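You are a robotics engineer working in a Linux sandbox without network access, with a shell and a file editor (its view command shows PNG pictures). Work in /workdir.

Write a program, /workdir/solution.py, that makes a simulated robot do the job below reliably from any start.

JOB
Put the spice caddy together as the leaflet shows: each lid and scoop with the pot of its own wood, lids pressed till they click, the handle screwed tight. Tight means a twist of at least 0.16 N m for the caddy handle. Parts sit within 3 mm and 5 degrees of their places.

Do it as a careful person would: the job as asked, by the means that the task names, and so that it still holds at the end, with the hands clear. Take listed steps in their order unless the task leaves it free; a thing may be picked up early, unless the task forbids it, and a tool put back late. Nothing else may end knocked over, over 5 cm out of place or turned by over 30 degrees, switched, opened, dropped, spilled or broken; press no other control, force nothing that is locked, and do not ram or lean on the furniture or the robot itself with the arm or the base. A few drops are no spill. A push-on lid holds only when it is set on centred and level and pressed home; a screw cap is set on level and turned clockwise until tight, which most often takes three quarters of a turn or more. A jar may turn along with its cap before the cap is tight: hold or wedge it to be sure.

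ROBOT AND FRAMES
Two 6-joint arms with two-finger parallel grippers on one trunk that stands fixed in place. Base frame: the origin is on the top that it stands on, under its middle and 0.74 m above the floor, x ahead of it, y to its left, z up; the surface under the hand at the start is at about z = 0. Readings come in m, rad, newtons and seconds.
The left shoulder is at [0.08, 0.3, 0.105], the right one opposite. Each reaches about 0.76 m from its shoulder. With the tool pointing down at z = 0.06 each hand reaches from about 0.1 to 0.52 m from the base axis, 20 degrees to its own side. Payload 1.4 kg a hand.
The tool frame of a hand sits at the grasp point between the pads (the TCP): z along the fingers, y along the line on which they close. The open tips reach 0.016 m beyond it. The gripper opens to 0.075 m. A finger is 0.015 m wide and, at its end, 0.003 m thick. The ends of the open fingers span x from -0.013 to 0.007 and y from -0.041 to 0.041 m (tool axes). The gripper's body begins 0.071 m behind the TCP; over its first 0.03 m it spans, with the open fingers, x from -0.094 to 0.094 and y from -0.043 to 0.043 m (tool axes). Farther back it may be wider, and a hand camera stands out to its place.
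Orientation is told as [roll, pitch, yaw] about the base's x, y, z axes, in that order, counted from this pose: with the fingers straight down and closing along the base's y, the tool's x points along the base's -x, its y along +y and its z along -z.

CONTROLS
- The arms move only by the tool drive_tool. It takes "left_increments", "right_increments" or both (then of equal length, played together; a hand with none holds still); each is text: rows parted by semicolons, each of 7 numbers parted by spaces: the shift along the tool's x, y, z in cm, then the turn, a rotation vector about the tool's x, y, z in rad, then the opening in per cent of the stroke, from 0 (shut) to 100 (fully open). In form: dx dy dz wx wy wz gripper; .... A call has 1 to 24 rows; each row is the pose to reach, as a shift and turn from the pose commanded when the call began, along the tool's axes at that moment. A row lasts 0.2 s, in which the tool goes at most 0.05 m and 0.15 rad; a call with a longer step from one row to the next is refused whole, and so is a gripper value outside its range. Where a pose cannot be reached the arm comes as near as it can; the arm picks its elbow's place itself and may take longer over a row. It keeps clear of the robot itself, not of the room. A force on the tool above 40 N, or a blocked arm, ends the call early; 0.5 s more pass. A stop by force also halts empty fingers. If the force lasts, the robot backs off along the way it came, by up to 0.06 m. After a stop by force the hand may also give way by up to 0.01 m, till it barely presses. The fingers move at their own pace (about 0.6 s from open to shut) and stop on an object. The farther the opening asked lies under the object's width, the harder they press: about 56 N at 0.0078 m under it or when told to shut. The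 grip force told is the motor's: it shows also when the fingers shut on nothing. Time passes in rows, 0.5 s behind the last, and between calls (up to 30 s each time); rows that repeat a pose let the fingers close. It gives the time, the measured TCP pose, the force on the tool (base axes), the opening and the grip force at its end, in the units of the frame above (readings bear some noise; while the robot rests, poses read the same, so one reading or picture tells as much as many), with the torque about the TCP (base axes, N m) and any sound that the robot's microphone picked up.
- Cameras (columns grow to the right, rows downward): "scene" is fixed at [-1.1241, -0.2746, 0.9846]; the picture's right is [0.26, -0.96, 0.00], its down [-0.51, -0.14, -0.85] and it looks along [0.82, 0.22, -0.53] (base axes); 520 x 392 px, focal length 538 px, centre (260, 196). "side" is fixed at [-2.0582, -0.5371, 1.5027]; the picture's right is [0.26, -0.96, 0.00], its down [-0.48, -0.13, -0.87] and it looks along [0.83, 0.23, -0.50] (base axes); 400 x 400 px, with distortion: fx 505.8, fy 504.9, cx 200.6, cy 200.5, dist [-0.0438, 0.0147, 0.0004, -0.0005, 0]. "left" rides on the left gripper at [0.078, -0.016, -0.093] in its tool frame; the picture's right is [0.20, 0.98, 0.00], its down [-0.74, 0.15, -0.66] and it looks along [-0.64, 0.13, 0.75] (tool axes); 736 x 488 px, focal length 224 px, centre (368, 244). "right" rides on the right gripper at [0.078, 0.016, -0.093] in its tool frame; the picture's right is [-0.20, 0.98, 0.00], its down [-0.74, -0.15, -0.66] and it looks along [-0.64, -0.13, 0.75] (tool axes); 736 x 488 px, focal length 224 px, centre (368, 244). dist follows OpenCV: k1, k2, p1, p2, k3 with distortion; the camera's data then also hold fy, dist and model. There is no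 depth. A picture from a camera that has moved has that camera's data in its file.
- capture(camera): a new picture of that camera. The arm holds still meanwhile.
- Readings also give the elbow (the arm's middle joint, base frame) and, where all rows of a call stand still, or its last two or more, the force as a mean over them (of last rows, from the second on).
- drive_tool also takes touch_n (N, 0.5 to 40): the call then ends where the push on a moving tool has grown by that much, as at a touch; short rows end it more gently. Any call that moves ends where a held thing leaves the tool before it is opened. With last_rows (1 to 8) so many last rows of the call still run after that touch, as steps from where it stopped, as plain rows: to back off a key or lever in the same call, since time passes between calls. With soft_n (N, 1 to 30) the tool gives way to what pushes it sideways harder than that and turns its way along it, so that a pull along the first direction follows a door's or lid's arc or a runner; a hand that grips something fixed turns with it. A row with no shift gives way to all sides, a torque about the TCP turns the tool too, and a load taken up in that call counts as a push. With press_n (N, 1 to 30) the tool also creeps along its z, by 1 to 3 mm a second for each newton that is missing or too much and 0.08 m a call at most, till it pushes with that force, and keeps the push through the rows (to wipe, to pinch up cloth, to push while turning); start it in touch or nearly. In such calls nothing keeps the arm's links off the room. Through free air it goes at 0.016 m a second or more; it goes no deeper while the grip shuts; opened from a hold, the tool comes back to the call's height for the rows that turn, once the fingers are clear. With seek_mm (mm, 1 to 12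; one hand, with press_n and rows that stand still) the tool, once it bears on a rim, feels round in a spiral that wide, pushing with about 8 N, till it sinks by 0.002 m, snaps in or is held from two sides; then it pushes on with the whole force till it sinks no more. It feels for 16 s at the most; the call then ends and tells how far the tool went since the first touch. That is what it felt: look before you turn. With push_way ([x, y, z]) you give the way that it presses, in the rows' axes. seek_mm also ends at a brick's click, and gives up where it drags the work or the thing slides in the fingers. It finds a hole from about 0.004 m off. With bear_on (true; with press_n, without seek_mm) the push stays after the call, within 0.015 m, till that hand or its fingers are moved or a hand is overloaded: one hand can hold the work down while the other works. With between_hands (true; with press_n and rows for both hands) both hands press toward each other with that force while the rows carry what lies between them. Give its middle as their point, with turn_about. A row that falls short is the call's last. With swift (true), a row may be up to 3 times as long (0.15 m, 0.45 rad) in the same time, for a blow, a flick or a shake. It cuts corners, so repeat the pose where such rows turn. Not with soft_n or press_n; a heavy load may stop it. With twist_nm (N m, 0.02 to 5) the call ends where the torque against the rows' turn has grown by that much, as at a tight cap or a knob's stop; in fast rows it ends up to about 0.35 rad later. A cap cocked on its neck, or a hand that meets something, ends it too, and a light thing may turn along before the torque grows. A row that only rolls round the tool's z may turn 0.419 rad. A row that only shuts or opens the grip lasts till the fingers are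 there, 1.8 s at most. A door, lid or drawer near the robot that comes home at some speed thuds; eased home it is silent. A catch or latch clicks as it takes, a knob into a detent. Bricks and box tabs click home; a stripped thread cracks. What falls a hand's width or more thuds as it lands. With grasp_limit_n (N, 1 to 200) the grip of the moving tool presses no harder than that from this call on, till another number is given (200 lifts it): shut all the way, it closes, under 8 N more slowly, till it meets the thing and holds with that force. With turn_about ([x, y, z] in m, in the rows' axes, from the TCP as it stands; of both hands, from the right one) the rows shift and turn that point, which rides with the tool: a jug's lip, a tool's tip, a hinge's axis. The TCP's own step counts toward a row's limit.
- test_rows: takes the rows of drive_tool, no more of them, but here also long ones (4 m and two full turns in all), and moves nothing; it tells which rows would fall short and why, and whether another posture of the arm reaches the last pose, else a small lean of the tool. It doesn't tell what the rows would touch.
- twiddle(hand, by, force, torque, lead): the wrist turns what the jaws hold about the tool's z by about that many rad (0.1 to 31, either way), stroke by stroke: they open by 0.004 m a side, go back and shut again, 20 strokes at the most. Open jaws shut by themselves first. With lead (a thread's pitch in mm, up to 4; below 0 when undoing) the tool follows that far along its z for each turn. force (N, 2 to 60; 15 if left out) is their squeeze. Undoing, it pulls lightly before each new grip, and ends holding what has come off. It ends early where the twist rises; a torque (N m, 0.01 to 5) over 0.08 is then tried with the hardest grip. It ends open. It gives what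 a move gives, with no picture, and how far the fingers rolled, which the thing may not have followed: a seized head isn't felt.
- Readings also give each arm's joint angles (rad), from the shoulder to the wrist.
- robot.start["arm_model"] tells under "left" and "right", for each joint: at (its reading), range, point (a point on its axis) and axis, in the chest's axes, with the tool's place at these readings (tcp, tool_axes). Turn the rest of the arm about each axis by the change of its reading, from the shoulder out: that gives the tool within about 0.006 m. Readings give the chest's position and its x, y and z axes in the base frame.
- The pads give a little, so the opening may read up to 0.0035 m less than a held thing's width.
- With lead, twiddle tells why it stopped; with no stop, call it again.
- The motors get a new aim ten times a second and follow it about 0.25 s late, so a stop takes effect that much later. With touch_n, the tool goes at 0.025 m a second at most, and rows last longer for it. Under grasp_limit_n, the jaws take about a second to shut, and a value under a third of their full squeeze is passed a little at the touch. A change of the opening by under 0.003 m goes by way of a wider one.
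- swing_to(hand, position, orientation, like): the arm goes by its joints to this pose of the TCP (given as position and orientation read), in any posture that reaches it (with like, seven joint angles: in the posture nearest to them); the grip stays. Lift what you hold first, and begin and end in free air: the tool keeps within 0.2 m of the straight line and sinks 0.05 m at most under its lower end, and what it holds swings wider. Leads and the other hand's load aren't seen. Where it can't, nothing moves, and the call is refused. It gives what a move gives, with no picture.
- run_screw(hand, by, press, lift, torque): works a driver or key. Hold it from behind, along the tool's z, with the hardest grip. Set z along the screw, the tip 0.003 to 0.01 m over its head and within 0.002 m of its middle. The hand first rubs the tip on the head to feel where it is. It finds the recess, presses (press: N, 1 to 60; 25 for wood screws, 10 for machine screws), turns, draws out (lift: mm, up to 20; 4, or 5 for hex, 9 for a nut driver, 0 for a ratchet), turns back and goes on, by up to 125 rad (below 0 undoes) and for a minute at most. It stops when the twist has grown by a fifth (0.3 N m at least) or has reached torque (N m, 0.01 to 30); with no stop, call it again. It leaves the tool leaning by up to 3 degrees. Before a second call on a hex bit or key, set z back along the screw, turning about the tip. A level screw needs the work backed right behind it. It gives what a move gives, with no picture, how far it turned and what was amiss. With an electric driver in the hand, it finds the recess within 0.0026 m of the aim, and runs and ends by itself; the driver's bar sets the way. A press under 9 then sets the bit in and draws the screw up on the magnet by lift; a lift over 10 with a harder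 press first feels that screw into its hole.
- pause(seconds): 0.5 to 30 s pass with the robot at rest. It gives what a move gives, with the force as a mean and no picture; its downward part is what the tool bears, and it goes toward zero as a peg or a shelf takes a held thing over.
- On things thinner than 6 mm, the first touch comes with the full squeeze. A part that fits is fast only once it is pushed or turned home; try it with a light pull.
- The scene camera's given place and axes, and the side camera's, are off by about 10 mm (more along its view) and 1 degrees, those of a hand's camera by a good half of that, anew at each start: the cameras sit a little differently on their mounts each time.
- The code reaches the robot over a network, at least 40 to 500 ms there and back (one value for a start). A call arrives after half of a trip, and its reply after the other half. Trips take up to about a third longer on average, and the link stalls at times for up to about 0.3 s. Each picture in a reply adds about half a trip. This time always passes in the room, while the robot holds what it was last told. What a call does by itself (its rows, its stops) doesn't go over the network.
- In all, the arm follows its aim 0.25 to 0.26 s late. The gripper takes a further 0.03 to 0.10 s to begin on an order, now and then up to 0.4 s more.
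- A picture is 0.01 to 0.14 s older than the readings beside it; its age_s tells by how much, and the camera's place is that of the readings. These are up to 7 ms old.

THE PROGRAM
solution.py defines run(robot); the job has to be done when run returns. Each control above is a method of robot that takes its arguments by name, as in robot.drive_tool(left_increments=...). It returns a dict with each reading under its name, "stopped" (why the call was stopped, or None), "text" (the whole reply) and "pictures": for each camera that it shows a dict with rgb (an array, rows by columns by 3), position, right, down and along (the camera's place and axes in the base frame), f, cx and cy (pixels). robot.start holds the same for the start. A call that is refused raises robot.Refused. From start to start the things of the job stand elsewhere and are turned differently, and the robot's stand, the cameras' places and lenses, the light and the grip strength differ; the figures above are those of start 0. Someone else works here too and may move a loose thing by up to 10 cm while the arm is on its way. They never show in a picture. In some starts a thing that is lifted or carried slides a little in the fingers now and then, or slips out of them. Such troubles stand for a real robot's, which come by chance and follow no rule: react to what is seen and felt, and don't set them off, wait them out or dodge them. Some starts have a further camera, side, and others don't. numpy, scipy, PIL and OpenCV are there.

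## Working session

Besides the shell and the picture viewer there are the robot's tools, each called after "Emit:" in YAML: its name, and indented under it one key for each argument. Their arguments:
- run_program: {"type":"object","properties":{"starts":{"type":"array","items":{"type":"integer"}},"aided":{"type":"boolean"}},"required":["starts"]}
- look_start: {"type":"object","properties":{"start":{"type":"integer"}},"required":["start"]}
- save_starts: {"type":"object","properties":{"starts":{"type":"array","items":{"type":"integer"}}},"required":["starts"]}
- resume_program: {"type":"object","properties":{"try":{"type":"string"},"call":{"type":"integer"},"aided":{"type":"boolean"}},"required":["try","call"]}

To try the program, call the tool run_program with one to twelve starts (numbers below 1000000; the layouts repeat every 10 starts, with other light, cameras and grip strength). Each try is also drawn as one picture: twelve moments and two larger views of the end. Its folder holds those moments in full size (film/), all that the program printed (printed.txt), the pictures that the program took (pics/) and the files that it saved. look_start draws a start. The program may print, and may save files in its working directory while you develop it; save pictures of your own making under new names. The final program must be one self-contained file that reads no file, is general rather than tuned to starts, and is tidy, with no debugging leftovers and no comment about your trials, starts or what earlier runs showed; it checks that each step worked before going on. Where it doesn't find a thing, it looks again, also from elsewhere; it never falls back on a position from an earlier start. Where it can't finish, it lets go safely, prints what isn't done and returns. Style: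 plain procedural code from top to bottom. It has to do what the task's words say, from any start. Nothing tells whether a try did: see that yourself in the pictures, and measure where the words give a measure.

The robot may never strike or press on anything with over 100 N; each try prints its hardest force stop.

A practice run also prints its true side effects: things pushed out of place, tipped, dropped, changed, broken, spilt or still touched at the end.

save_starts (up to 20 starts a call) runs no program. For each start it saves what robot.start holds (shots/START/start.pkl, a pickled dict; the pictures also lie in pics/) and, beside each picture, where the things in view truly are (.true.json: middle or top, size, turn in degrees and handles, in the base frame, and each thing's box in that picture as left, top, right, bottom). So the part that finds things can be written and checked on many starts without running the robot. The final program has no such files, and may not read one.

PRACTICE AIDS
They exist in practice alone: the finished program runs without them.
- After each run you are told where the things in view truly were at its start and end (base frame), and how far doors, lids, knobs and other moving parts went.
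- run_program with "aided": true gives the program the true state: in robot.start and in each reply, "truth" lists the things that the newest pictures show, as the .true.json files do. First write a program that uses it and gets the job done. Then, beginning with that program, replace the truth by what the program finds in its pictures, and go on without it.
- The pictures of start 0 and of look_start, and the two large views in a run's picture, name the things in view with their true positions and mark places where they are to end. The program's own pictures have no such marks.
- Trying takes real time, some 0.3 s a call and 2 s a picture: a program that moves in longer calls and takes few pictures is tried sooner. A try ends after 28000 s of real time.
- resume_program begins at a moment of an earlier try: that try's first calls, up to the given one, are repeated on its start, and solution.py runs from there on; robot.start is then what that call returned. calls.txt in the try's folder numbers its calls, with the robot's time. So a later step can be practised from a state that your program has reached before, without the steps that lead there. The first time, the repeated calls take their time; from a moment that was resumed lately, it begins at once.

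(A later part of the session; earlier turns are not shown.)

```bash
cd /workdir; cat src/10_frames.py src/20_shapes.py src/25_things.py
```

```text
from itertools import product
from types import SimpleNamespace

import cv2
import numpy as np
from scipy.spatial import ConvexHull
from scipy.spatial.distance import cdist
from scipy.spatial.transform import Rotation

MM = 0.001
DEG = np.pi / 180
UP = np.array([0.0, 0.0, 1.0])
inv = np.linalg.inv
norm = np.linalg.norm


# ---------------------------------------------------------------- poses as 4 x 4 matrices

def shift(x=0.0, y=0.0, z=0.0):
    pose = np.tile(np.eye(4), np.broadcast(x, y, z).shape + (1, 1))
    pose[..., 0, 3], pose[..., 1, 3], pose[..., 2, 3] = x, y, z
    return pose


def raised(pose, rise):
    return shift(z=rise) @ pose


def turn(axis, angle):
    """The turn about "x", "y" or "z"; an array of angles gives an array of poses."""
    i, j = {"x": (1, 2), "y": (2, 0), "z": (0, 1)}[axis]
    pose = np.tile(np.eye(4), np.shape(angle) + (1, 1))
    pose[..., i, i] = pose[..., j, j] = np.cos(angle)
    pose[..., j, i], pose[..., i, j] = np.sin(angle), -np.sin(angle)
    return pose


def to_pose(vector):
    """The pose of a shift and a rotation vector."""
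    pose = shift(*vector[:3])
    pose[:3, :3] = cv2.Rodrigues(np.array(vector[3:], float))[0]
    return pose


def to_vector(pose):
    return np.r_[pose[:3, 3], Rotation.from_matrix(pose[:3, :3]).as_rotvec()]


def adjoint(pose):
    """Takes a small shift and turn from the pose's own axes into those it is given in."""
    axes = pose[:3, :3]
    return np.block([[axes, np.cross(pose[:3, 3], axes.T).T], [np.zeros((3, 3)), axes]])


def doubt(across, up, tilt, spin):
    """The covariance of a pose."""
    return np.diag(np.square([across, across, up, tilt, tilt, spin]))


def apply(pose, points):
    return np.asarray(points) @ pose[:3, :3].T + pose[:3, 3]


def unit(vectors):
    return vectors / np.maximum(norm(vectors, axis=-1, keepdims=True), 1e-12)


def dot(a, b):
    return np.sum(a * b, axis=-1)


def yaw_of(pose):
    return np.arctan2(pose[1, 0], pose[0, 0])


def tilt_of(pose):
    return np.arccos(np.clip(pose[2, 2], -1, 1))


def subdivide(line, step):
    """The corners of a line with points put in between, at most step apart."""
    line = np.array(line, float)
    pieces = [np.linspace(a, b, max(1, int(np.ceil(norm(b - a) / step))), endpoint=False)
              for a, b in zip(line, line[1:])]
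    return np.vstack(pieces + [line[-1:]])


# ---------------------------------------------------------------- the shapes of things
# A shape has edges to fit to pictures, convex pieces that hide what lies behind them, and
# blocks (x, y, z, half length, half width, rounding, half height) to keep clear of.

OUTER, INNER = 1, -1


def edge_set(start, end, face, other, rim=0):
    """Edges between two faces. A rim shows as a step from a lit face to a shaded one."""
    count = len(start)
    return {"at": (start + end) / 2, "along": end - start, "face": np.broadcast_to(face, (count, 3)),
            "other": np.broadcast_to(other, (count, 3)), "rim": np.full(count, rim)}


def skin_edges(rings):
    """The convex edges of a skin laid over a stack of closed rings."""
    ahead = np.roll(rings, -1, axis=1)
    normal = unit(np.cross(ahead[1:] - rings[:-1], rings[1:] - ahead[:-1]))
    middle = (rings[1:] + rings[:-1] + ahead[1:] + ahead[:-1]) / 4
    sets = []
    for group in ((rings[1:-1], ahead[1:-1], normal[:-1], normal[1:], middle[1:]),
                  (rings[:-1], rings[1:], np.roll(normal, 1, axis=1), normal, middle)):
        start, end, face, other, beyond = (part.reshape(-1, 3) for part in group)
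        keep = (dot(face, unit(beyond - start)) < -1e-3) & (norm(end - start, axis=1) > 1e-5)
        sets.append(edge_set(start[keep], end[keep], face[keep], other[keep]))
    return sets


def rim_edges(ring, side):
    """The rim of a level face, counter-clockwise: round the face (OUTER) or a hollow in it (INNER)."""
    ahead = np.roll(ring, -1, axis=0)
    return edge_set(ring, ahead, UP, unit(np.cross(ahead - ring, UP)) * side, side)


def convex(points):
    hull = ConvexHull(np.reshape(points, (-1, 3)))
    points = hull.points[hull.vertices]
    middle = (points.min(axis=0) + points.max(axis=0)) / 2
    return {"points": points, "planes": np.unique(hull.equations.round(6), axis=0),
            "middle": middle, "radius": norm(points - middle, axis=1).max()}


def shape(edge_sets, pieces, blocks, **more):
    edges = {key: np.concatenate([edges[key] for edges in edge_sets]) for key in edge_sets[0]}
    return dict(more, edges=edges, pieces=[convex(piece) for piece in pieces], blocks=np.array(blocks, float) * MM)


def circle(radius, z, x=0.0, y=0.0, count=60):
    angle = np.arange(count) * 2 * np.pi / count
    return np.c_[x + radius * np.cos(angle), y + radius * np.sin(angle), np.full(count, z)] * MM


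def oblong(half_x, half_y, z, x=0.0, y=0.0, rounding=0.0, step=5.0):
    arc = np.linspace(0, np.pi / 2, 5 if rounding else 1)
    corners = [(x + sx * (half_x - rounding) + rounding * np.cos(a + k * np.pi / 2),
                y + sy * (half_y - rounding) + rounding * np.sin(a + k * np.pi / 2), z)
               for k, (sx, sy) in enumerate([(1, 1), (-1, 1), (-1, -1), (1, -1)]) for a in arc]
    return subdivide(corners + corners[:1], step)[:-1] * MM


def capped(rings):
    """A stack of rings with both its ends closed."""
    rings = np.array(rings)
    ends = rings.mean(axis=1, keepdims=True).repeat(rings.shape[1], axis=1)
    return np.concatenate([ends[:1], rings, ends[-1:]])


def lathe(outline, x=0.0, y=0.0, count=60):
    """The rings of a (radius, height) outline."""
    return np.array([circle(r, z, x, y, count) for r, z in subdivide(outline, 3.0)])


def turned_shape(sections, rims=(), **more):
    """A part made on a lathe, from the outlines of its convex sections."""
    outline = list(dict.fromkeys(point for section in sections for point in section))
    pieces = [[circle(r, z, count=24) for r, z in section] for section in sections]
    blocks = [(0, 0, (s[0][1] + s[-1][1]) / 2, 0, 0, max(r for r, z in s), (s[-1][1] - s[0][1]) / 2)
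              for s in sections]
    return shape(skin_edges(capped(lathe(outline))) + list(rims), pieces, blocks, round=True, **more)


def pot_shape(r):
    return turned_shape([[(r - 1.5, 0), (r, 1.5), (r, 49.7), (r - 0.3, 50)]],
                        [rim_edges(circle(r - 5.1, 50), INNER)], kind="pot")


def lid_shape(r):
    return turned_shape([[(r - 5.2, 0), (r - 5, 4.5)], [(r - 0.5, 4.5), (r, 5), (r, 10.7), (r - 2, 12.7)],
                         [(6.8, 12.7), (6.8, 19.3)], [(6.8, 19.3), (9.2, 22.1), (9.2, 30), (6.7, 32)]], kind="lid")


def handle_shape():
    return turned_shape([[(12.4, 0), (13, 0.6), (13, 17.3), (7.9, 29.6)], [(7.9, 29.6), (7.4, 74.9)],
                         [(7.4, 74.9), (9.9, 83.3)], [(9.9, 83.3), (16, 90.2), (16, 104.3), (14.5, 106.9), (5.8, 112)]],
                        kind="handle")


def scoop_shape():
    cuts = subdivide([(-34.5, 2.6, 2.2, 8.1), (-33.7, 5, 1.1, 9.2), (-31, 8.4, 0.6, 9.7), (-26, 9, 0.6, 10.3),
                      (-20, 8.1, 0.6, 11), (-12, 6.3, 0.7, 12), (-4, 5.2, 0.5, 13), (1, 5.6, 0.4, 13.7),
                      (5, 8, 0.3, 14.2), (10, 12.1, 2.9, 14), (15, 14.2, 7.2, 14)], 2.5)
    stem = np.array([oblong(half, (top - foot) / 2, x, y=(top + foot) / 2, rounding=1.2, step=99)[:, [2, 0, 1]]
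                     for x, half, foot, top in cuts])
    bowl = lathe([(4.6, 0), (8.5, 2), (11.2, 5), (14.2, 10), (15, 12), (15, 13.5), (13.7, 14)], 19.5, count=48)
    bowl_edges = [{key: value[edges["at"][:, 0] > 8 * MM] for key, value in edges.items()}
                  for edges in skin_edges(capped(bowl))]
    rims = [rim_edges(circle(12, 14, 19.5, count=36), INNER), rim_edges(circle(4.5, 10.2, PEG_X, count=16), INNER)]
    pieces = [stem[cuts[:, 0] <= -4], stem[(cuts[:, 0] >= -4) & (cuts[:, 0] <= 2)], stem[cuts[:, 0] >= 1], bowl[:, ::2]]
    blocks = [(-24.5, 0, 5.5, 1, 0, 9, 5.5), (-7, 0, 6.5, 10, 0, 6, 6.5), (19.5, 0, 7, 0, 0, 15, 7)]
    return shape(skin_edges(capped(stem)[:-1]) + bowl_edges + rims, pieces, blocks, round=False, kind="scoop")


def board_shape():
    slab = capped([oblong(125, 84.6, z, rounding=11.8) for z in (1.1, BOARD_TOP)])
    edges, pieces = skin_edges(slab) + [rim_edges(slab[2], OUTER)], [slab]
    blocks = [(0, 0, 10, 113, 72.6, 12, 10), (0, STUD_Y, 27, 0, 0, 4, 7)]
    for radius, x in WOODS.values():
        peg = capped(lathe([(2.4, BOARD_TOP), (2.4, 28.6), (1.4, 30)], x + PEG_X, SLOT_Y, 12))
        edges += skin_edges(peg) + [rim_edges(circle(radius + 0.6, BOARD_TOP, x, SOCKET_Y), INNER),
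                                    rim_edges(oblong(36.3, 17.3, BOARD_TOP, x, SLOT_Y), INNER)]
        pieces.append(peg)
        blocks.append((x + PEG_X, SLOT_Y, 25, 0, 0, 2.4, 5))
    pieces.append(lathe([(4, BOARD_TOP), (4, 34)], 0, STUD_Y, 12))
    return shape(edges, pieces, blocks, round=False, kind="board")


def rest_shape():
    rails = [capped([oblong(105, 6.5, z, y=y) for z in (0.5, 14)]) for y in (-19, 19)]
    bars = [[oblong(6, 13, z, x) for z in (0, 7)] for x in (-95, 95)]
    blocks = [(0, y, 7, 105, 6.5, 0, 7) for y in (-19, 19)] + [(x, 0, 3.5, 6, 13, 0, 3.5) for x in (-95, 95)]
    return shape(skin_edges(rails[0]) + skin_edges(rails[1]), rails + bars, blocks, round=False, kind="rest")


def leaflet_shape():
    """A card that leans back from its front edge, with a foot behind it."""
    slope = np.linspace((-95, 0), (59.5, 260.3), 27)
    card = np.array([oblong(212, 1, z, y=y, step=15) for y, z in slope])
    blocks = [(0, (y + 90) / 2, z + 10, 212, (96 - y) / 2, 0, 10) for y, z in slope[::2]]
    return shape(skin_edges(capped(card)), [card], blocks, round=False, kind="leaflet")


def fingers_shape(opening):
    """The fingers in the tool's frame, and the gripper's body as far as it hides things."""
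    cuts = subdivide([(-40, 5.9, -55.8, 2.7, 19.3), (-11.7, 5.9, -29.9, 0.9, 7.5), (3.7, 5.8, -16, 0, 4.9),
                      (15.5, 5.7, -5, 0, 2.8)], 3.0)
    edges, pieces = [], [[oblong(53, 64, z, -41) for z in (-55, -75)], [oblong(55, 45, z, -41) for z in (-75, -150)]]
    for side in (1, -1):
        rings = np.array([[(front, inner, z), (front, outer, z), (rear, min(outer, inner + 3), z), (rear, inner, z)]
                          for z, front, rear, inner, outer in np.vstack([[-62, 5.9, -76, 4, 28.5], cuts])])
        rings = (rings[:, ::side] * MM + [0, opening / 2, 0]) * [1, side, 1]
        edges += skin_edges(capped(rings[1:])[1:])
        pieces += [rings[rings[:, 0, 2] < -11 * MM], rings[rings[:, 0, 2] > -12 * MM]]
    return shape(edges, pieces, [], round=False, kind="fingers")


BOARD_TOP, SOCKET_Y, STUD_Y, SLOT_Y, PEG_X = 20.0, 46.3, -7.5, -57.6, -24.5
WOODS = {"ash": (28.0, -80.0), "cherry": (25.5, 0.0), "walnut": (23.0, 80.0)}

# The parts in the leaflet's order, with their places in the board's frame.
SHAPES = {"handle": handle_shape()}
PLACES = {"handle": shift(0, STUD_Y * MM, BOARD_TOP * MM)}
for kind, make, y, z in (("pot", pot_shape, SOCKET_Y, 12), ("lid", lid_shape, SOCKET_Y, 55.5),
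                         ("scoop", lambda radius: scoop_shape(), SLOT_Y, 17.3)):
    for wood, (radius, x) in WOODS.items():
        SHAPES[f"{wood} {kind}"], PLACES[f"{wood} {kind}"] = make(radius), shift(x * MM, y * MM, z * MM)
SHAPES.update(board=board_shape(), rest=rest_shape(), leaflet=leaflet_shape())
```

```bash
cd /workdir; cat src/30_arm.py src/40_fit.py src/50_belief.py
```

```text
# ---------------------------------------------------------------- the arms
# The six joints of an arm: base, shoulder, elbow, wrist pitch, wrist yaw and roll.

SIDES = {"left": 1, "right": -1}
UPPER_ARM, FOREARM, FOREARM_BEND, WRIST = 0.264, np.hypot(0.245, 0.06), np.arctan2(0.06, 0.245), 0.074
LOWEST = np.array([-2.583, -1.536, 0.035, -1.536, 0.035, -2.059])
HIGHEST = np.array([3.019, 2.059, 3.054, 1.536, 3.107, 2.059])
DOWN = turn("y", np.pi)
TOOL = DOWN @ shift(0.044, 0, 0.1664)
STROKE = 75 * MM
NUDGES = np.vstack([np.zeros(6), 1e-5 * np.eye(6)])


def other_hand(hand):
    return "left" if hand == "right" else "right"


def arm_base(hand):
    return np.array([0.06, 0.3 * SIDES[hand], 0.105])


def links(hand, joints):
    """The poses of upper arm, forearm, wrist and tool at these joint angles."""
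    side, q = SIDES[hand], np.moveaxis(np.asarray(joints, float), -1, 0)
    upper = shift(*arm_base(hand)) @ turn("z", -side * q[0]) @ shift(0.02) @ turn("y", q[1])
    fore = upper @ shift(z=UPPER_ARM) @ turn("y", q[2] - FOREARM_BEND)
    wrist = fore @ shift(z=FOREARM) @ turn("y", q[3] + FOREARM_BEND - np.pi)
    tool = wrist @ shift(z=-WRIST) @ turn("x", side * (q[4] - np.pi / 2)) @ turn("z", side * q[5]) @ TOOL
    return upper, fore, wrist, tool


def tool_at(hand, joints):
    return links(hand, joints)[3]


def levers_of(poses):
    """How a pose shifts and turns with each joint, from the poses that NUDGES of the joints give."""
    origin = shift(*poses[0, :3, 3])
    return np.array([to_vector(inv(origin) @ pose @ inv(poses[0]) @ origin) for pose in poses[1:]]).T / NUDGES.max()


def joints_for(hand, tool):
    """The joint angles that bring the tool to these poses; not a number beyond the arm's length."""
    side, flange = SIDES[hand], tool @ inv(TOOL)
    x, y, z = np.moveaxis(flange[..., :3, 3] - arm_base(hand), -1, 0)
    bearing = np.arctan2(y, x)
    local = turn("z", -bearing) @ flange
    pitch = np.arctan2(local[..., 0, 2], local[..., 2, 2])
    yaw = np.arcsin(np.clip(-local[..., 1, 2], -1, 1))
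    roll = np.arctan2(local[..., 1, 0], local[..., 1, 1])
    out, up = np.hypot(x, y) - 0.02 + WRIST * np.sin(pitch), z + WRIST * np.cos(pitch)
    cosine = (out ** 2 + up ** 2 - UPPER_ARM ** 2 - FOREARM ** 2) / (2 * UPPER_ARM * FOREARM)
    bend = np.arccos(np.where(np.abs(cosine) <= 1, cosine, np.nan))
    shoulder = np.arctan2(out, up) - np.arctan2(FOREARM * np.sin(bend), UPPER_ARM + FOREARM * np.cos(bend))
    elbow = bend + FOREARM_BEND
    return np.stack([-side * bearing, shoulder, elbow, pitch + np.pi - shoulder - elbow,
                     side * yaw + np.pi / 2, side * roll], axis=-1)


def leeway(joints):
    """How far the joints are from their limits and the elbow from being straight."""
    lowest = np.maximum(LOWEST, [-9, -9, FOREARM_BEND + 0.15, -9, 0.3, -9])
    highest = np.minimum(HIGHEST, [9, 9, 9, 9, np.pi - 0.3, 9])
    return np.nan_to_num(np.minimum(joints - lowest, highest - joints).min(axis=-1), nan=-1.0)


def facing(heading, pitch):
    """The tool pointing down, turned to a heading, its fingers then pitched forward."""
    return turn("z", heading) @ turn("y", -np.asarray(pitch)) @ DOWN


def read_pose(reply, hand):
    pose = shift(*reply[hand + "_position"])
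    pose[:3, :3] = Rotation.from_euler("xyz", reply[hand + "_orientation"]).as_matrix()
    return pose @ DOWN


# ---------------------------------------------------------------- fitting shapes to a picture

def project(view, points):
    """The pixels of points given in the camera's frame."""
    return points[..., :2] / np.maximum(points[..., 2:], 1e-3) * view["f"] + view["centre"]


def inside_picture(view, pixels, border=4):
    height, width = view["rgb"].shape[:2]
    return ((pixels >= border) & (pixels <= np.array([width, height]) - 1 - border)).all(axis=-1)


def sample(image, pixels):
    pixels = pixels.astype(np.float32)
    return cv2.remap(image, pixels[..., 0], pixels[..., 1], cv2.INTER_CUBIC, borderMode=cv2.BORDER_REPLICATE)


def hidden(points, form, pose, swell):
    """Which points, in the camera's frame, lie behind a shape swollen by so much."""
    back = inv(pose)
    start, eye = apply(back, points), back[:3, 3]
    rays = unit(start - eye)
    result = np.zeros(len(points), bool)
    for piece in form["pieces"]:
        middle = piece["middle"] - eye
        near = middle @ middle - (rays @ middle) ** 2 < (piece["radius"] + 2 * abs(swell)) ** 2
        if near.any():
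            normals, offsets = piece["planes"][:, :3], piece["planes"][:, 3] - swell
            here, there = start[near] @ normals.T + offsets, normals @ eye + offsets
            crossing = here / np.where(np.abs(here - there) < 1e-12, 1e-12, here - there)
            enter = np.where(here > 0, np.where(there > 0, 2.0, crossing), 0.0).max(axis=1)
            result[near] |= enter < np.where(there > 0, crossing, 1.0).min(axis=1)
    return result


def visible_edges(view, form, pose, others):
    """The edges of a shape at a pose in the camera's frame that the camera sees past the others."""
    edges = form["edges"]
    ray = unit(inv(pose)[:3, 3] - edges["at"])
    first, second = dot(edges["face"], ray), dot(edges["other"], ray)
    lit = (edges["rim"] != 0) & (first > 0.15) & ((second > 0.15) | (edges["rim"] == INNER) & (second < 0))
    index = np.nonzero(lit | (edges["rim"] == 0) & ((first > 0) != (second > 0)))[0]
    points = apply(pose, edges["at"][index])
    keep = inside_picture(view, project(view, points)) & (points[:, 2] > 0.02)
    beyond = 2 if form["round"] else 1  # a turned part's edges don't show against the part itself
    keep[keep] = ~hidden(points[keep] * beyond, form, pose, -0.5 * MM) | lit[index][keep]
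    for other, other_pose, swell in others:
        keep[keep] = ~hidden(points[keep], other, other_pose, swell)
    index, points = index[keep], points[keep]
    lit, face, other = lit[index], edges["face"][index], edges["other"][index]
    plane = np.cross(edges["along"][index], ray[index])
    plane *= np.sign(dot(plane, np.where(lit[:, None], other, face + other)))[:, None]
    pixels = project(view, points)
    length = norm(project(view, points + edges["along"][index] @ pose[:3, :3].T) - pixels, axis=1)
    return {"index": index, "at": edges["at"][index], "pixels": pixels, "lit": lit,
            "outward": unit((plane @ pose[:3, :3].T)[:, :2]), "weight": np.minimum(length / 3, 1)}


def find_steps(view, edges, reach):
    """For each edge, how far outward the picture's step in colour lies, and how strong it is."""
    offsets = np.arange(-reach - 1.5, reach + 1.6, 0.5)
    across = edges["pixels"][:, None] + offsets[:, None] * edges["outward"][:, None]
    along = (edges["outward"][:, ::-1] * [1, -1])[:, None]
    colours = sum(sample(view["rgb"], across + k * along) for k in (-1, 0, 1)) / 3
    inner = unit(colours[:, :2].sum(axis=1))
    change = colours[:, -2:].sum(axis=1) - colours[:, :2].sum(axis=1)
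    change = unit(change - 0.7 * dot(change, inner)[:, None] * inner)
    change[edges["lit"]] = -unit(np.ones(3))
    slope = dot(colours[:, 2:] - colours[:, :-2], change[:, None])
    peak = (slope[:, 1:-1] >= slope[:, :-2]) & (slope[:, 1:-1] >= slope[:, 2:])
    near = np.exp(-0.5 * (offsets[2:-2] / reach) ** 2)
    best = np.argmax(slope[:, 1:-1] * peak * near, axis=1)
    rows = np.arange(len(best))
    before, top, after = (slope[rows, best + k] for k in range(3))
    fine = np.clip(0.25 * (before - after) / np.minimum(before - 2 * top + after, -1e-6), -0.25, 0.25)
    return offsets[best + 2] + fine, np.maximum(top, 0) * peak[rows, best]


def fit(view, form, guess, spread, others=(), reaches=(8, 5, 3, 2, 2), start=None):
    """Moves a shape from a guess at its pose in the camera's frame onto the picture's edges.

    spread is the guess's covariance. Gives the pose, the number and the share of its visible
    edges that the picture bears out, and the curvature and the pull of their misses.
    """
    pose, prior = guess if start is None else start, inv(spread)
    for reach in reaches:
        edges = visible_edges(view, form, pose, others)
        if edges["weight"].sum() < 8:
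            return {"pose": guess, "support": 0.0, "count": 0.0}
        offset, strength = find_steps(view, edges, reach)
        found = edges["pixels"] + offset[:, None] * edges["outward"]
        trust = edges["weight"] * np.clip((strength - 2) / 8, 0, 1) / max(1.0, reach / 4) ** 2
        step = np.zeros(6)
        for _ in range(4):
            pose = pose @ to_pose(step)
            points = apply(pose, edges["at"])
            miss = dot(found - project(view, points), edges["outward"])
            slopes = np.c_[edges["outward"], -dot(edges["outward"], points[:, :2]) / points[:, 2]]
            slopes = (slopes * view["f"] / points[:, 2:]) @ pose[:3, :3]
            slopes = np.c_[slopes, np.cross(edges["at"], slopes)]
            weight = trust / (1 + (miss / (0.3 * reach)) ** 2)
            curvature, pull = slopes.T @ (slopes * weight[:, None]), slopes.T @ (weight * miss)
            drift = to_vector(inv(guess) @ pose)
            step = np.linalg.solve(curvature + prior, pull - prior @ drift)
    tolerance = 0.6 + 0.25 * MM * view["f"] / points[:, 2]
    count = edges["weight"] @ ((np.abs(miss) < tolerance) & (strength > 3))
    return {"pose": pose, "support": count / edges["weight"].sum(), "count": count,
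            "curvature": curvature, "pull": pull, "strain": np.sqrt(drift @ prior @ drift)}


def fit_widely(view, form, guess, spread, others=()):
    """The best of fits from several starts, as far apart as the guess's doubt asks for."""
    best = fit(view, form, guess, spread, others)
    if best["support"] < 0.85:
        sideways = np.c_[np.eye(2), -guess[:2, 3] / guess[2, 3]] @ guess[:3, :3] @ np.eye(3, 6)
        steps = spread @ sideways.T @ inv(np.linalg.cholesky(sideways @ spread @ sideways.T)).T
        for angle in np.arange(6) * np.pi / 3:
            start = guess @ to_pose(steps @ [1.6 * np.cos(angle), 1.6 * np.sin(angle)])
            other = fit(view, form, guess, spread, others, (12, 8, 5, 3, 2, 2), start)
            if other["count"] * other["support"] > best["count"] * best["support"]:
                best = other
            if best["support"] > 0.85:
                break
    return best


def silhouette(view, form, pose):
    """The pixels that a shape covers."""
    mask = np.zeros(view["rgb"].shape[:2], np.uint8)
    for piece in form["pieces"]:
        points = apply(pose, piece["points"])
        if (points[:, 2] > 0.01).any():
            corners = np.clip(project(view, points), -2e4, 2e4) * 16
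            cv2.fillConvexPoly(mask, cv2.convexHull(corners.astype(np.int32)), 1, cv2.LINE_8, 4)
    return mask > 0


# ---------------------------------------------------------------- what is known, and how well
# One Kalman filter holds each arm's joint offsets, the pose of its base, the slack by which its
# tool is off besides, and the poses of the things.

THINGS = ["board", "leaflet", "rest", *PLACES]
STATES = {name: slice(6 * k, 6 * k + 6) for k, name in
          enumerate([hand + part for hand in SIDES for part in ("", " base", " slack")] + THINGS)}
OFFSET_DOUBT = np.diag(np.square(np.array([0.6, 0.6, 0.6, 2.5, 1.8, 2.5]) * DEG))
BASE_DOUBT = np.diag(np.square([9 * MM, 3 * MM, 4 * MM, 0.3 * DEG, 0.3 * DEG, 0.3 * DEG]))
BASE_ERROR = shift(z=-3 * MM) @ turn("y", -1 * DEG)
SLACK_DOUBT = doubt(2.5 * MM, 3.5 * MM, 0.5 * DEG, 0.4 * DEG)
SLACK_JITTER = doubt(0.5 * MM, 0.5 * MM, 0.15 * DEG, 0.15 * DEG)
SHAPE_DOUBT = doubt(0.15 * MM, 0.15 * MM, 0.1 * DEG, 0.1 * DEG)


def nominal_mount(hand):
    """The hand camera's pose in the tool's frame, as drawn."""
    side = SIDES[hand]
    mount = shift(0.0774, -0.016 * side, -0.0939)
    mount[:3, :3] = np.array([[0.2028 * side, 0.9792, 0], [-0.7386, 0.153 * side, -0.6565],
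                              [-0.6429, 0.1331 * side, 0.7543]]).T
    return to_pose(to_vector(mount))


def new_job(robot):
    job = SimpleNamespace(robot=robot, reply=robot.start, doubt=np.zeros((6 * len(STATES),) * 2),
                          offsets={}, mounts={}, table_colour={}, poses={}, held={}, fitted=[],
                          openings={}, joints={}, leads={}, attended={}, heard=[], detours=[], last_seen={}, viewpoints=[])
    for hand in SIDES:
        job.offsets[hand], job.mounts[hand] = np.zeros(6), nominal_mount(hand)
        job.openings[hand], job.leads[hand] = STROKE, np.zeros(6)
        job.joints[hand] = job.attended[hand] = joints_for(hand, read_pose(robot.start, hand))
        job.doubt[STATES[hand], STATES[hand]] = OFFSET_DOUBT
        believe(job, hand + " base", shift(*arm_base(hand)) @ BASE_ERROR, BASE_DOUBT)
        believe(job, hand + " slack", np.eye(4), SLACK_DOUBT)
    return job


def believe(job, name, pose, spread, on=None):
    """Starts afresh with a thing at a pose, perhaps on another thing; its spread is given in level axes."""
    turned, state = adjoint(shift(*-pose[:3, 3]) @ pose), STATES[name]
    job.poses[name] = pose
    job.doubt[state, :] = job.doubt[:, state] = 0
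    if on:
        lever = adjoint(inv(pose) @ job.poses[on])
        job.doubt[state, :] = lever @ job.doubt[STATES[on], :]
        job.doubt[:, state] = job.doubt[:, STATES[on]] @ lever.T
    job.doubt[state, state] += turned.T @ spread @ turned
    for part in job.fitted if name == "board" else []:
        believe(job, part, pose @ PLACES[part], doubt(0.7 * MM, 0.5 * MM, 0.7 * DEG, spin_doubt(part, 2 * DEG)), name)


def forget(job, name):
    """Drops a thing from what is known. The parts fitted to the board go with it."""
    for gone in [name] + (job.fitted if name == "board" else []):
        job.poses.pop(gone, None)


def spin_doubt(name, spin):
    """How a round part is turned about its axis neither shows nor matters."""
    return 1e-4 if SHAPES[name]["round"] else spin


def loosen(job, name, spread):
    """Allows for a thing having moved. The parts fitted to the board move with it."""
    slopes = np.zeros((len(job.doubt), 6))
    for moved in [name] + (job.fitted if name == "board" else []):
        slopes[STATES[moved]] = adjoint(inv(job.poses[moved]) @ shift(*job.poses[name][:3, 3]))
    job.doubt = job.doubt + slopes @ spread @ slopes.T


def true_tool(job, hand, joints=None):
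    """Where the tool truly is at these joint readings, or now."""
    joints = job.joints[hand] if joints is None else joints
    base = job.poses[hand + " base"] @ shift(*-arm_base(hand))
    return base @ tool_at(hand, joints + job.offsets[hand]) @ job.poses[hand + " slack"]


def joints_to_reach(job, hand, tool):
    """The joint readings at which the tool truly is at these poses."""
    base = job.poses[hand + " base"] @ shift(*-arm_base(hand))
    return joints_for(hand, inv(base) @ tool @ inv(job.poses[hand + " slack"])) - job.offsets[hand]


def camera_of(job, view):
    return true_tool(job, view["hand"], view["joints"]) @ job.mounts[view["hand"]]


def expect(job, view, name):
    """A thing's pose in the camera's frame, and how that changes with the filter's states."""
    hand = view["hand"]
    tools = true_tool(job, hand, view["joints"] + NUDGES)
    lever = -adjoint(inv(job.poses[name]) @ tools[0])
    slopes = np.zeros((6, len(job.doubt)))
    slopes[:, STATES[name]], slopes[:, STATES[hand + " slack"]] = np.eye(6), lever
    slopes[:, STATES[hand + " base"]] = -adjoint(inv(job.poses[name]) @ job.poses[hand + " base"])
    slopes[:, STATES[hand]] = lever @ levers_of(inv(tools[0]) @ tools)
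    return inv(tools[0] @ job.mounts[hand]) @ job.poses[name], slopes


def learn(job, view, name, seen):
    """Takes a fit of a thing into the filter."""
    taken = np.zeros(len(job.doubt))
    for _ in range(3):
        pose, slopes = expect(job, view, name)
        spread = slopes @ job.doubt @ slopes.T + SHAPE_DOUBT
        gain = job.doubt @ slopes.T @ inv(np.eye(6) + seen["curvature"] @ spread)
        miss = to_vector(inv(seen["pose"]) @ pose) - slopes @ taken
        step = gain @ (seen["pull"] - seen["curvature"] @ miss) - taken
        for hand in SIDES:
            job.offsets[hand] = job.offsets[hand] + step[STATES[hand]]
        for other, pose in job.poses.items():
            job.poses[other] = pose @ to_pose(step[STATES[other]])
        taken += step
    job.doubt = job.doubt - gain @ seen["curvature"] @ slopes @ job.doubt
    job.doubt = (job.doubt + job.doubt.T) / 2


def standing(job):
    """The things that stand somewhere, and are known to."""
    return [name for name in THINGS if name in job.poses]


def in_hand(job, view, but=None):
    """The fingers and what they hold: shapes, their poses in the camera's frame and their margins."""
    back, held = inv(job.mounts[view["hand"]]), job.held.get(view["hand"])
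    load = [(SHAPES[held["name"]], back @ held["pose"], 1.5 * MM)] if held and held["name"] != but else []
    return [(view["fingers"], back, 1.2 * MM)] + load


def in_the_way(job, view, but=None):
    """All that may hide a thing from the camera."""
    back = inv(camera_of(job, view))
    return in_hand(job, view, but) + [(SHAPES[name], back @ job.poses[name], 0.0 if name in ("board", "rest") else 2 * MM)
                                      for name in standing(job) if name != but]


def showing(job, view, name):
    """How much of a thing's edges a picture should show."""
    pose = inv(camera_of(job, view)) @ job.poses[name]
    return visible_edges(view, SHAPES[name], pose, in_the_way(job, view, name))["weight"].sum()


def sight(job, view, name, least=0.7):
    """Looks for a thing where it is expected and learns from it. None means that it is out of view."""
    if showing(job, view, name) < 20:
        return None
    pose, slopes = expect(job, view, name)
    others = in_the_way(job, view, name)
    seen = fit_widely(view, SHAPES[name], pose, slopes @ job.doubt @ slopes.T + SHAPE_DOUBT, others)
    found = bool(seen["support"] >= least and seen["strain"] < 5)
    note("   see", name, round(seen["support"], 2), round(seen["count"]), round(seen.get("strain", 0), 1), to_vector(inv(pose) @ seen["pose"]) / [MM, MM, MM, DEG, DEG, DEG])
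    if found:
        learn(job, view, name, seen)
    return found


def make_view(job, hand, picture):
    camera = shift(*picture["position"])
    camera[:3, :3] = np.array([picture["right"], picture["down"], picture["along"]]).T
    return {"hand": hand, "rgb": picture["rgb"].astype(np.float32), "f": picture["f"],
            "centre": np.array([picture["cx"], picture["cy"]]) - 0.5,
            "joints": joints_for(hand, to_pose(to_vector(camera)) @ inv(nominal_mount(hand))),
            "fingers": fingers_shape(min(job.reply[hand + "_opening"], STROKE))}


def attend(job, view):
    """Turns to a picture: the more the arm's posture differs from the last one, the less its slack is known."""
    hand = view["hand"]
    name, change = hand + " slack", (view["joints"] - job.attended[hand]) * [0.4, 1, 1, 0.5, 0.7, 0.4]
    kept, state = np.exp(-change @ change / 2), STATES[name]
    job.poses[name], job.attended[hand] = to_pose(kept * to_vector(job.poses[name])), view["joints"]
    job.doubt[state, :] *= kept
    job.doubt[:, state] *= kept
    job.doubt[state, state] += (1 - kept ** 2) * SLACK_DOUBT + SLACK_JITTER


def measure_mount(job, hand, views):
    """Finds where the camera sits on the hand from the fingers in its pictures."""
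    guess = inv(nominal_mount(hand))
    spread = adjoint(inv(guess)) @ doubt(4 * MM, 7 * MM, 0.35 * DEG, 0.35 * DEG) @ adjoint(inv(guess)).T
    fits = sorted((fit_widely(view, view["fingers"], guess, spread) for view in views), key=lambda seen: -seen["count"])
    best = [to_vector(inv(guess) @ seen["pose"]) for seen in fits[:3]]
    job.mounts[hand] = inv(guess @ to_pose(np.median(best, axis=0)))
    return fits[0]["support"] > 0.7
```

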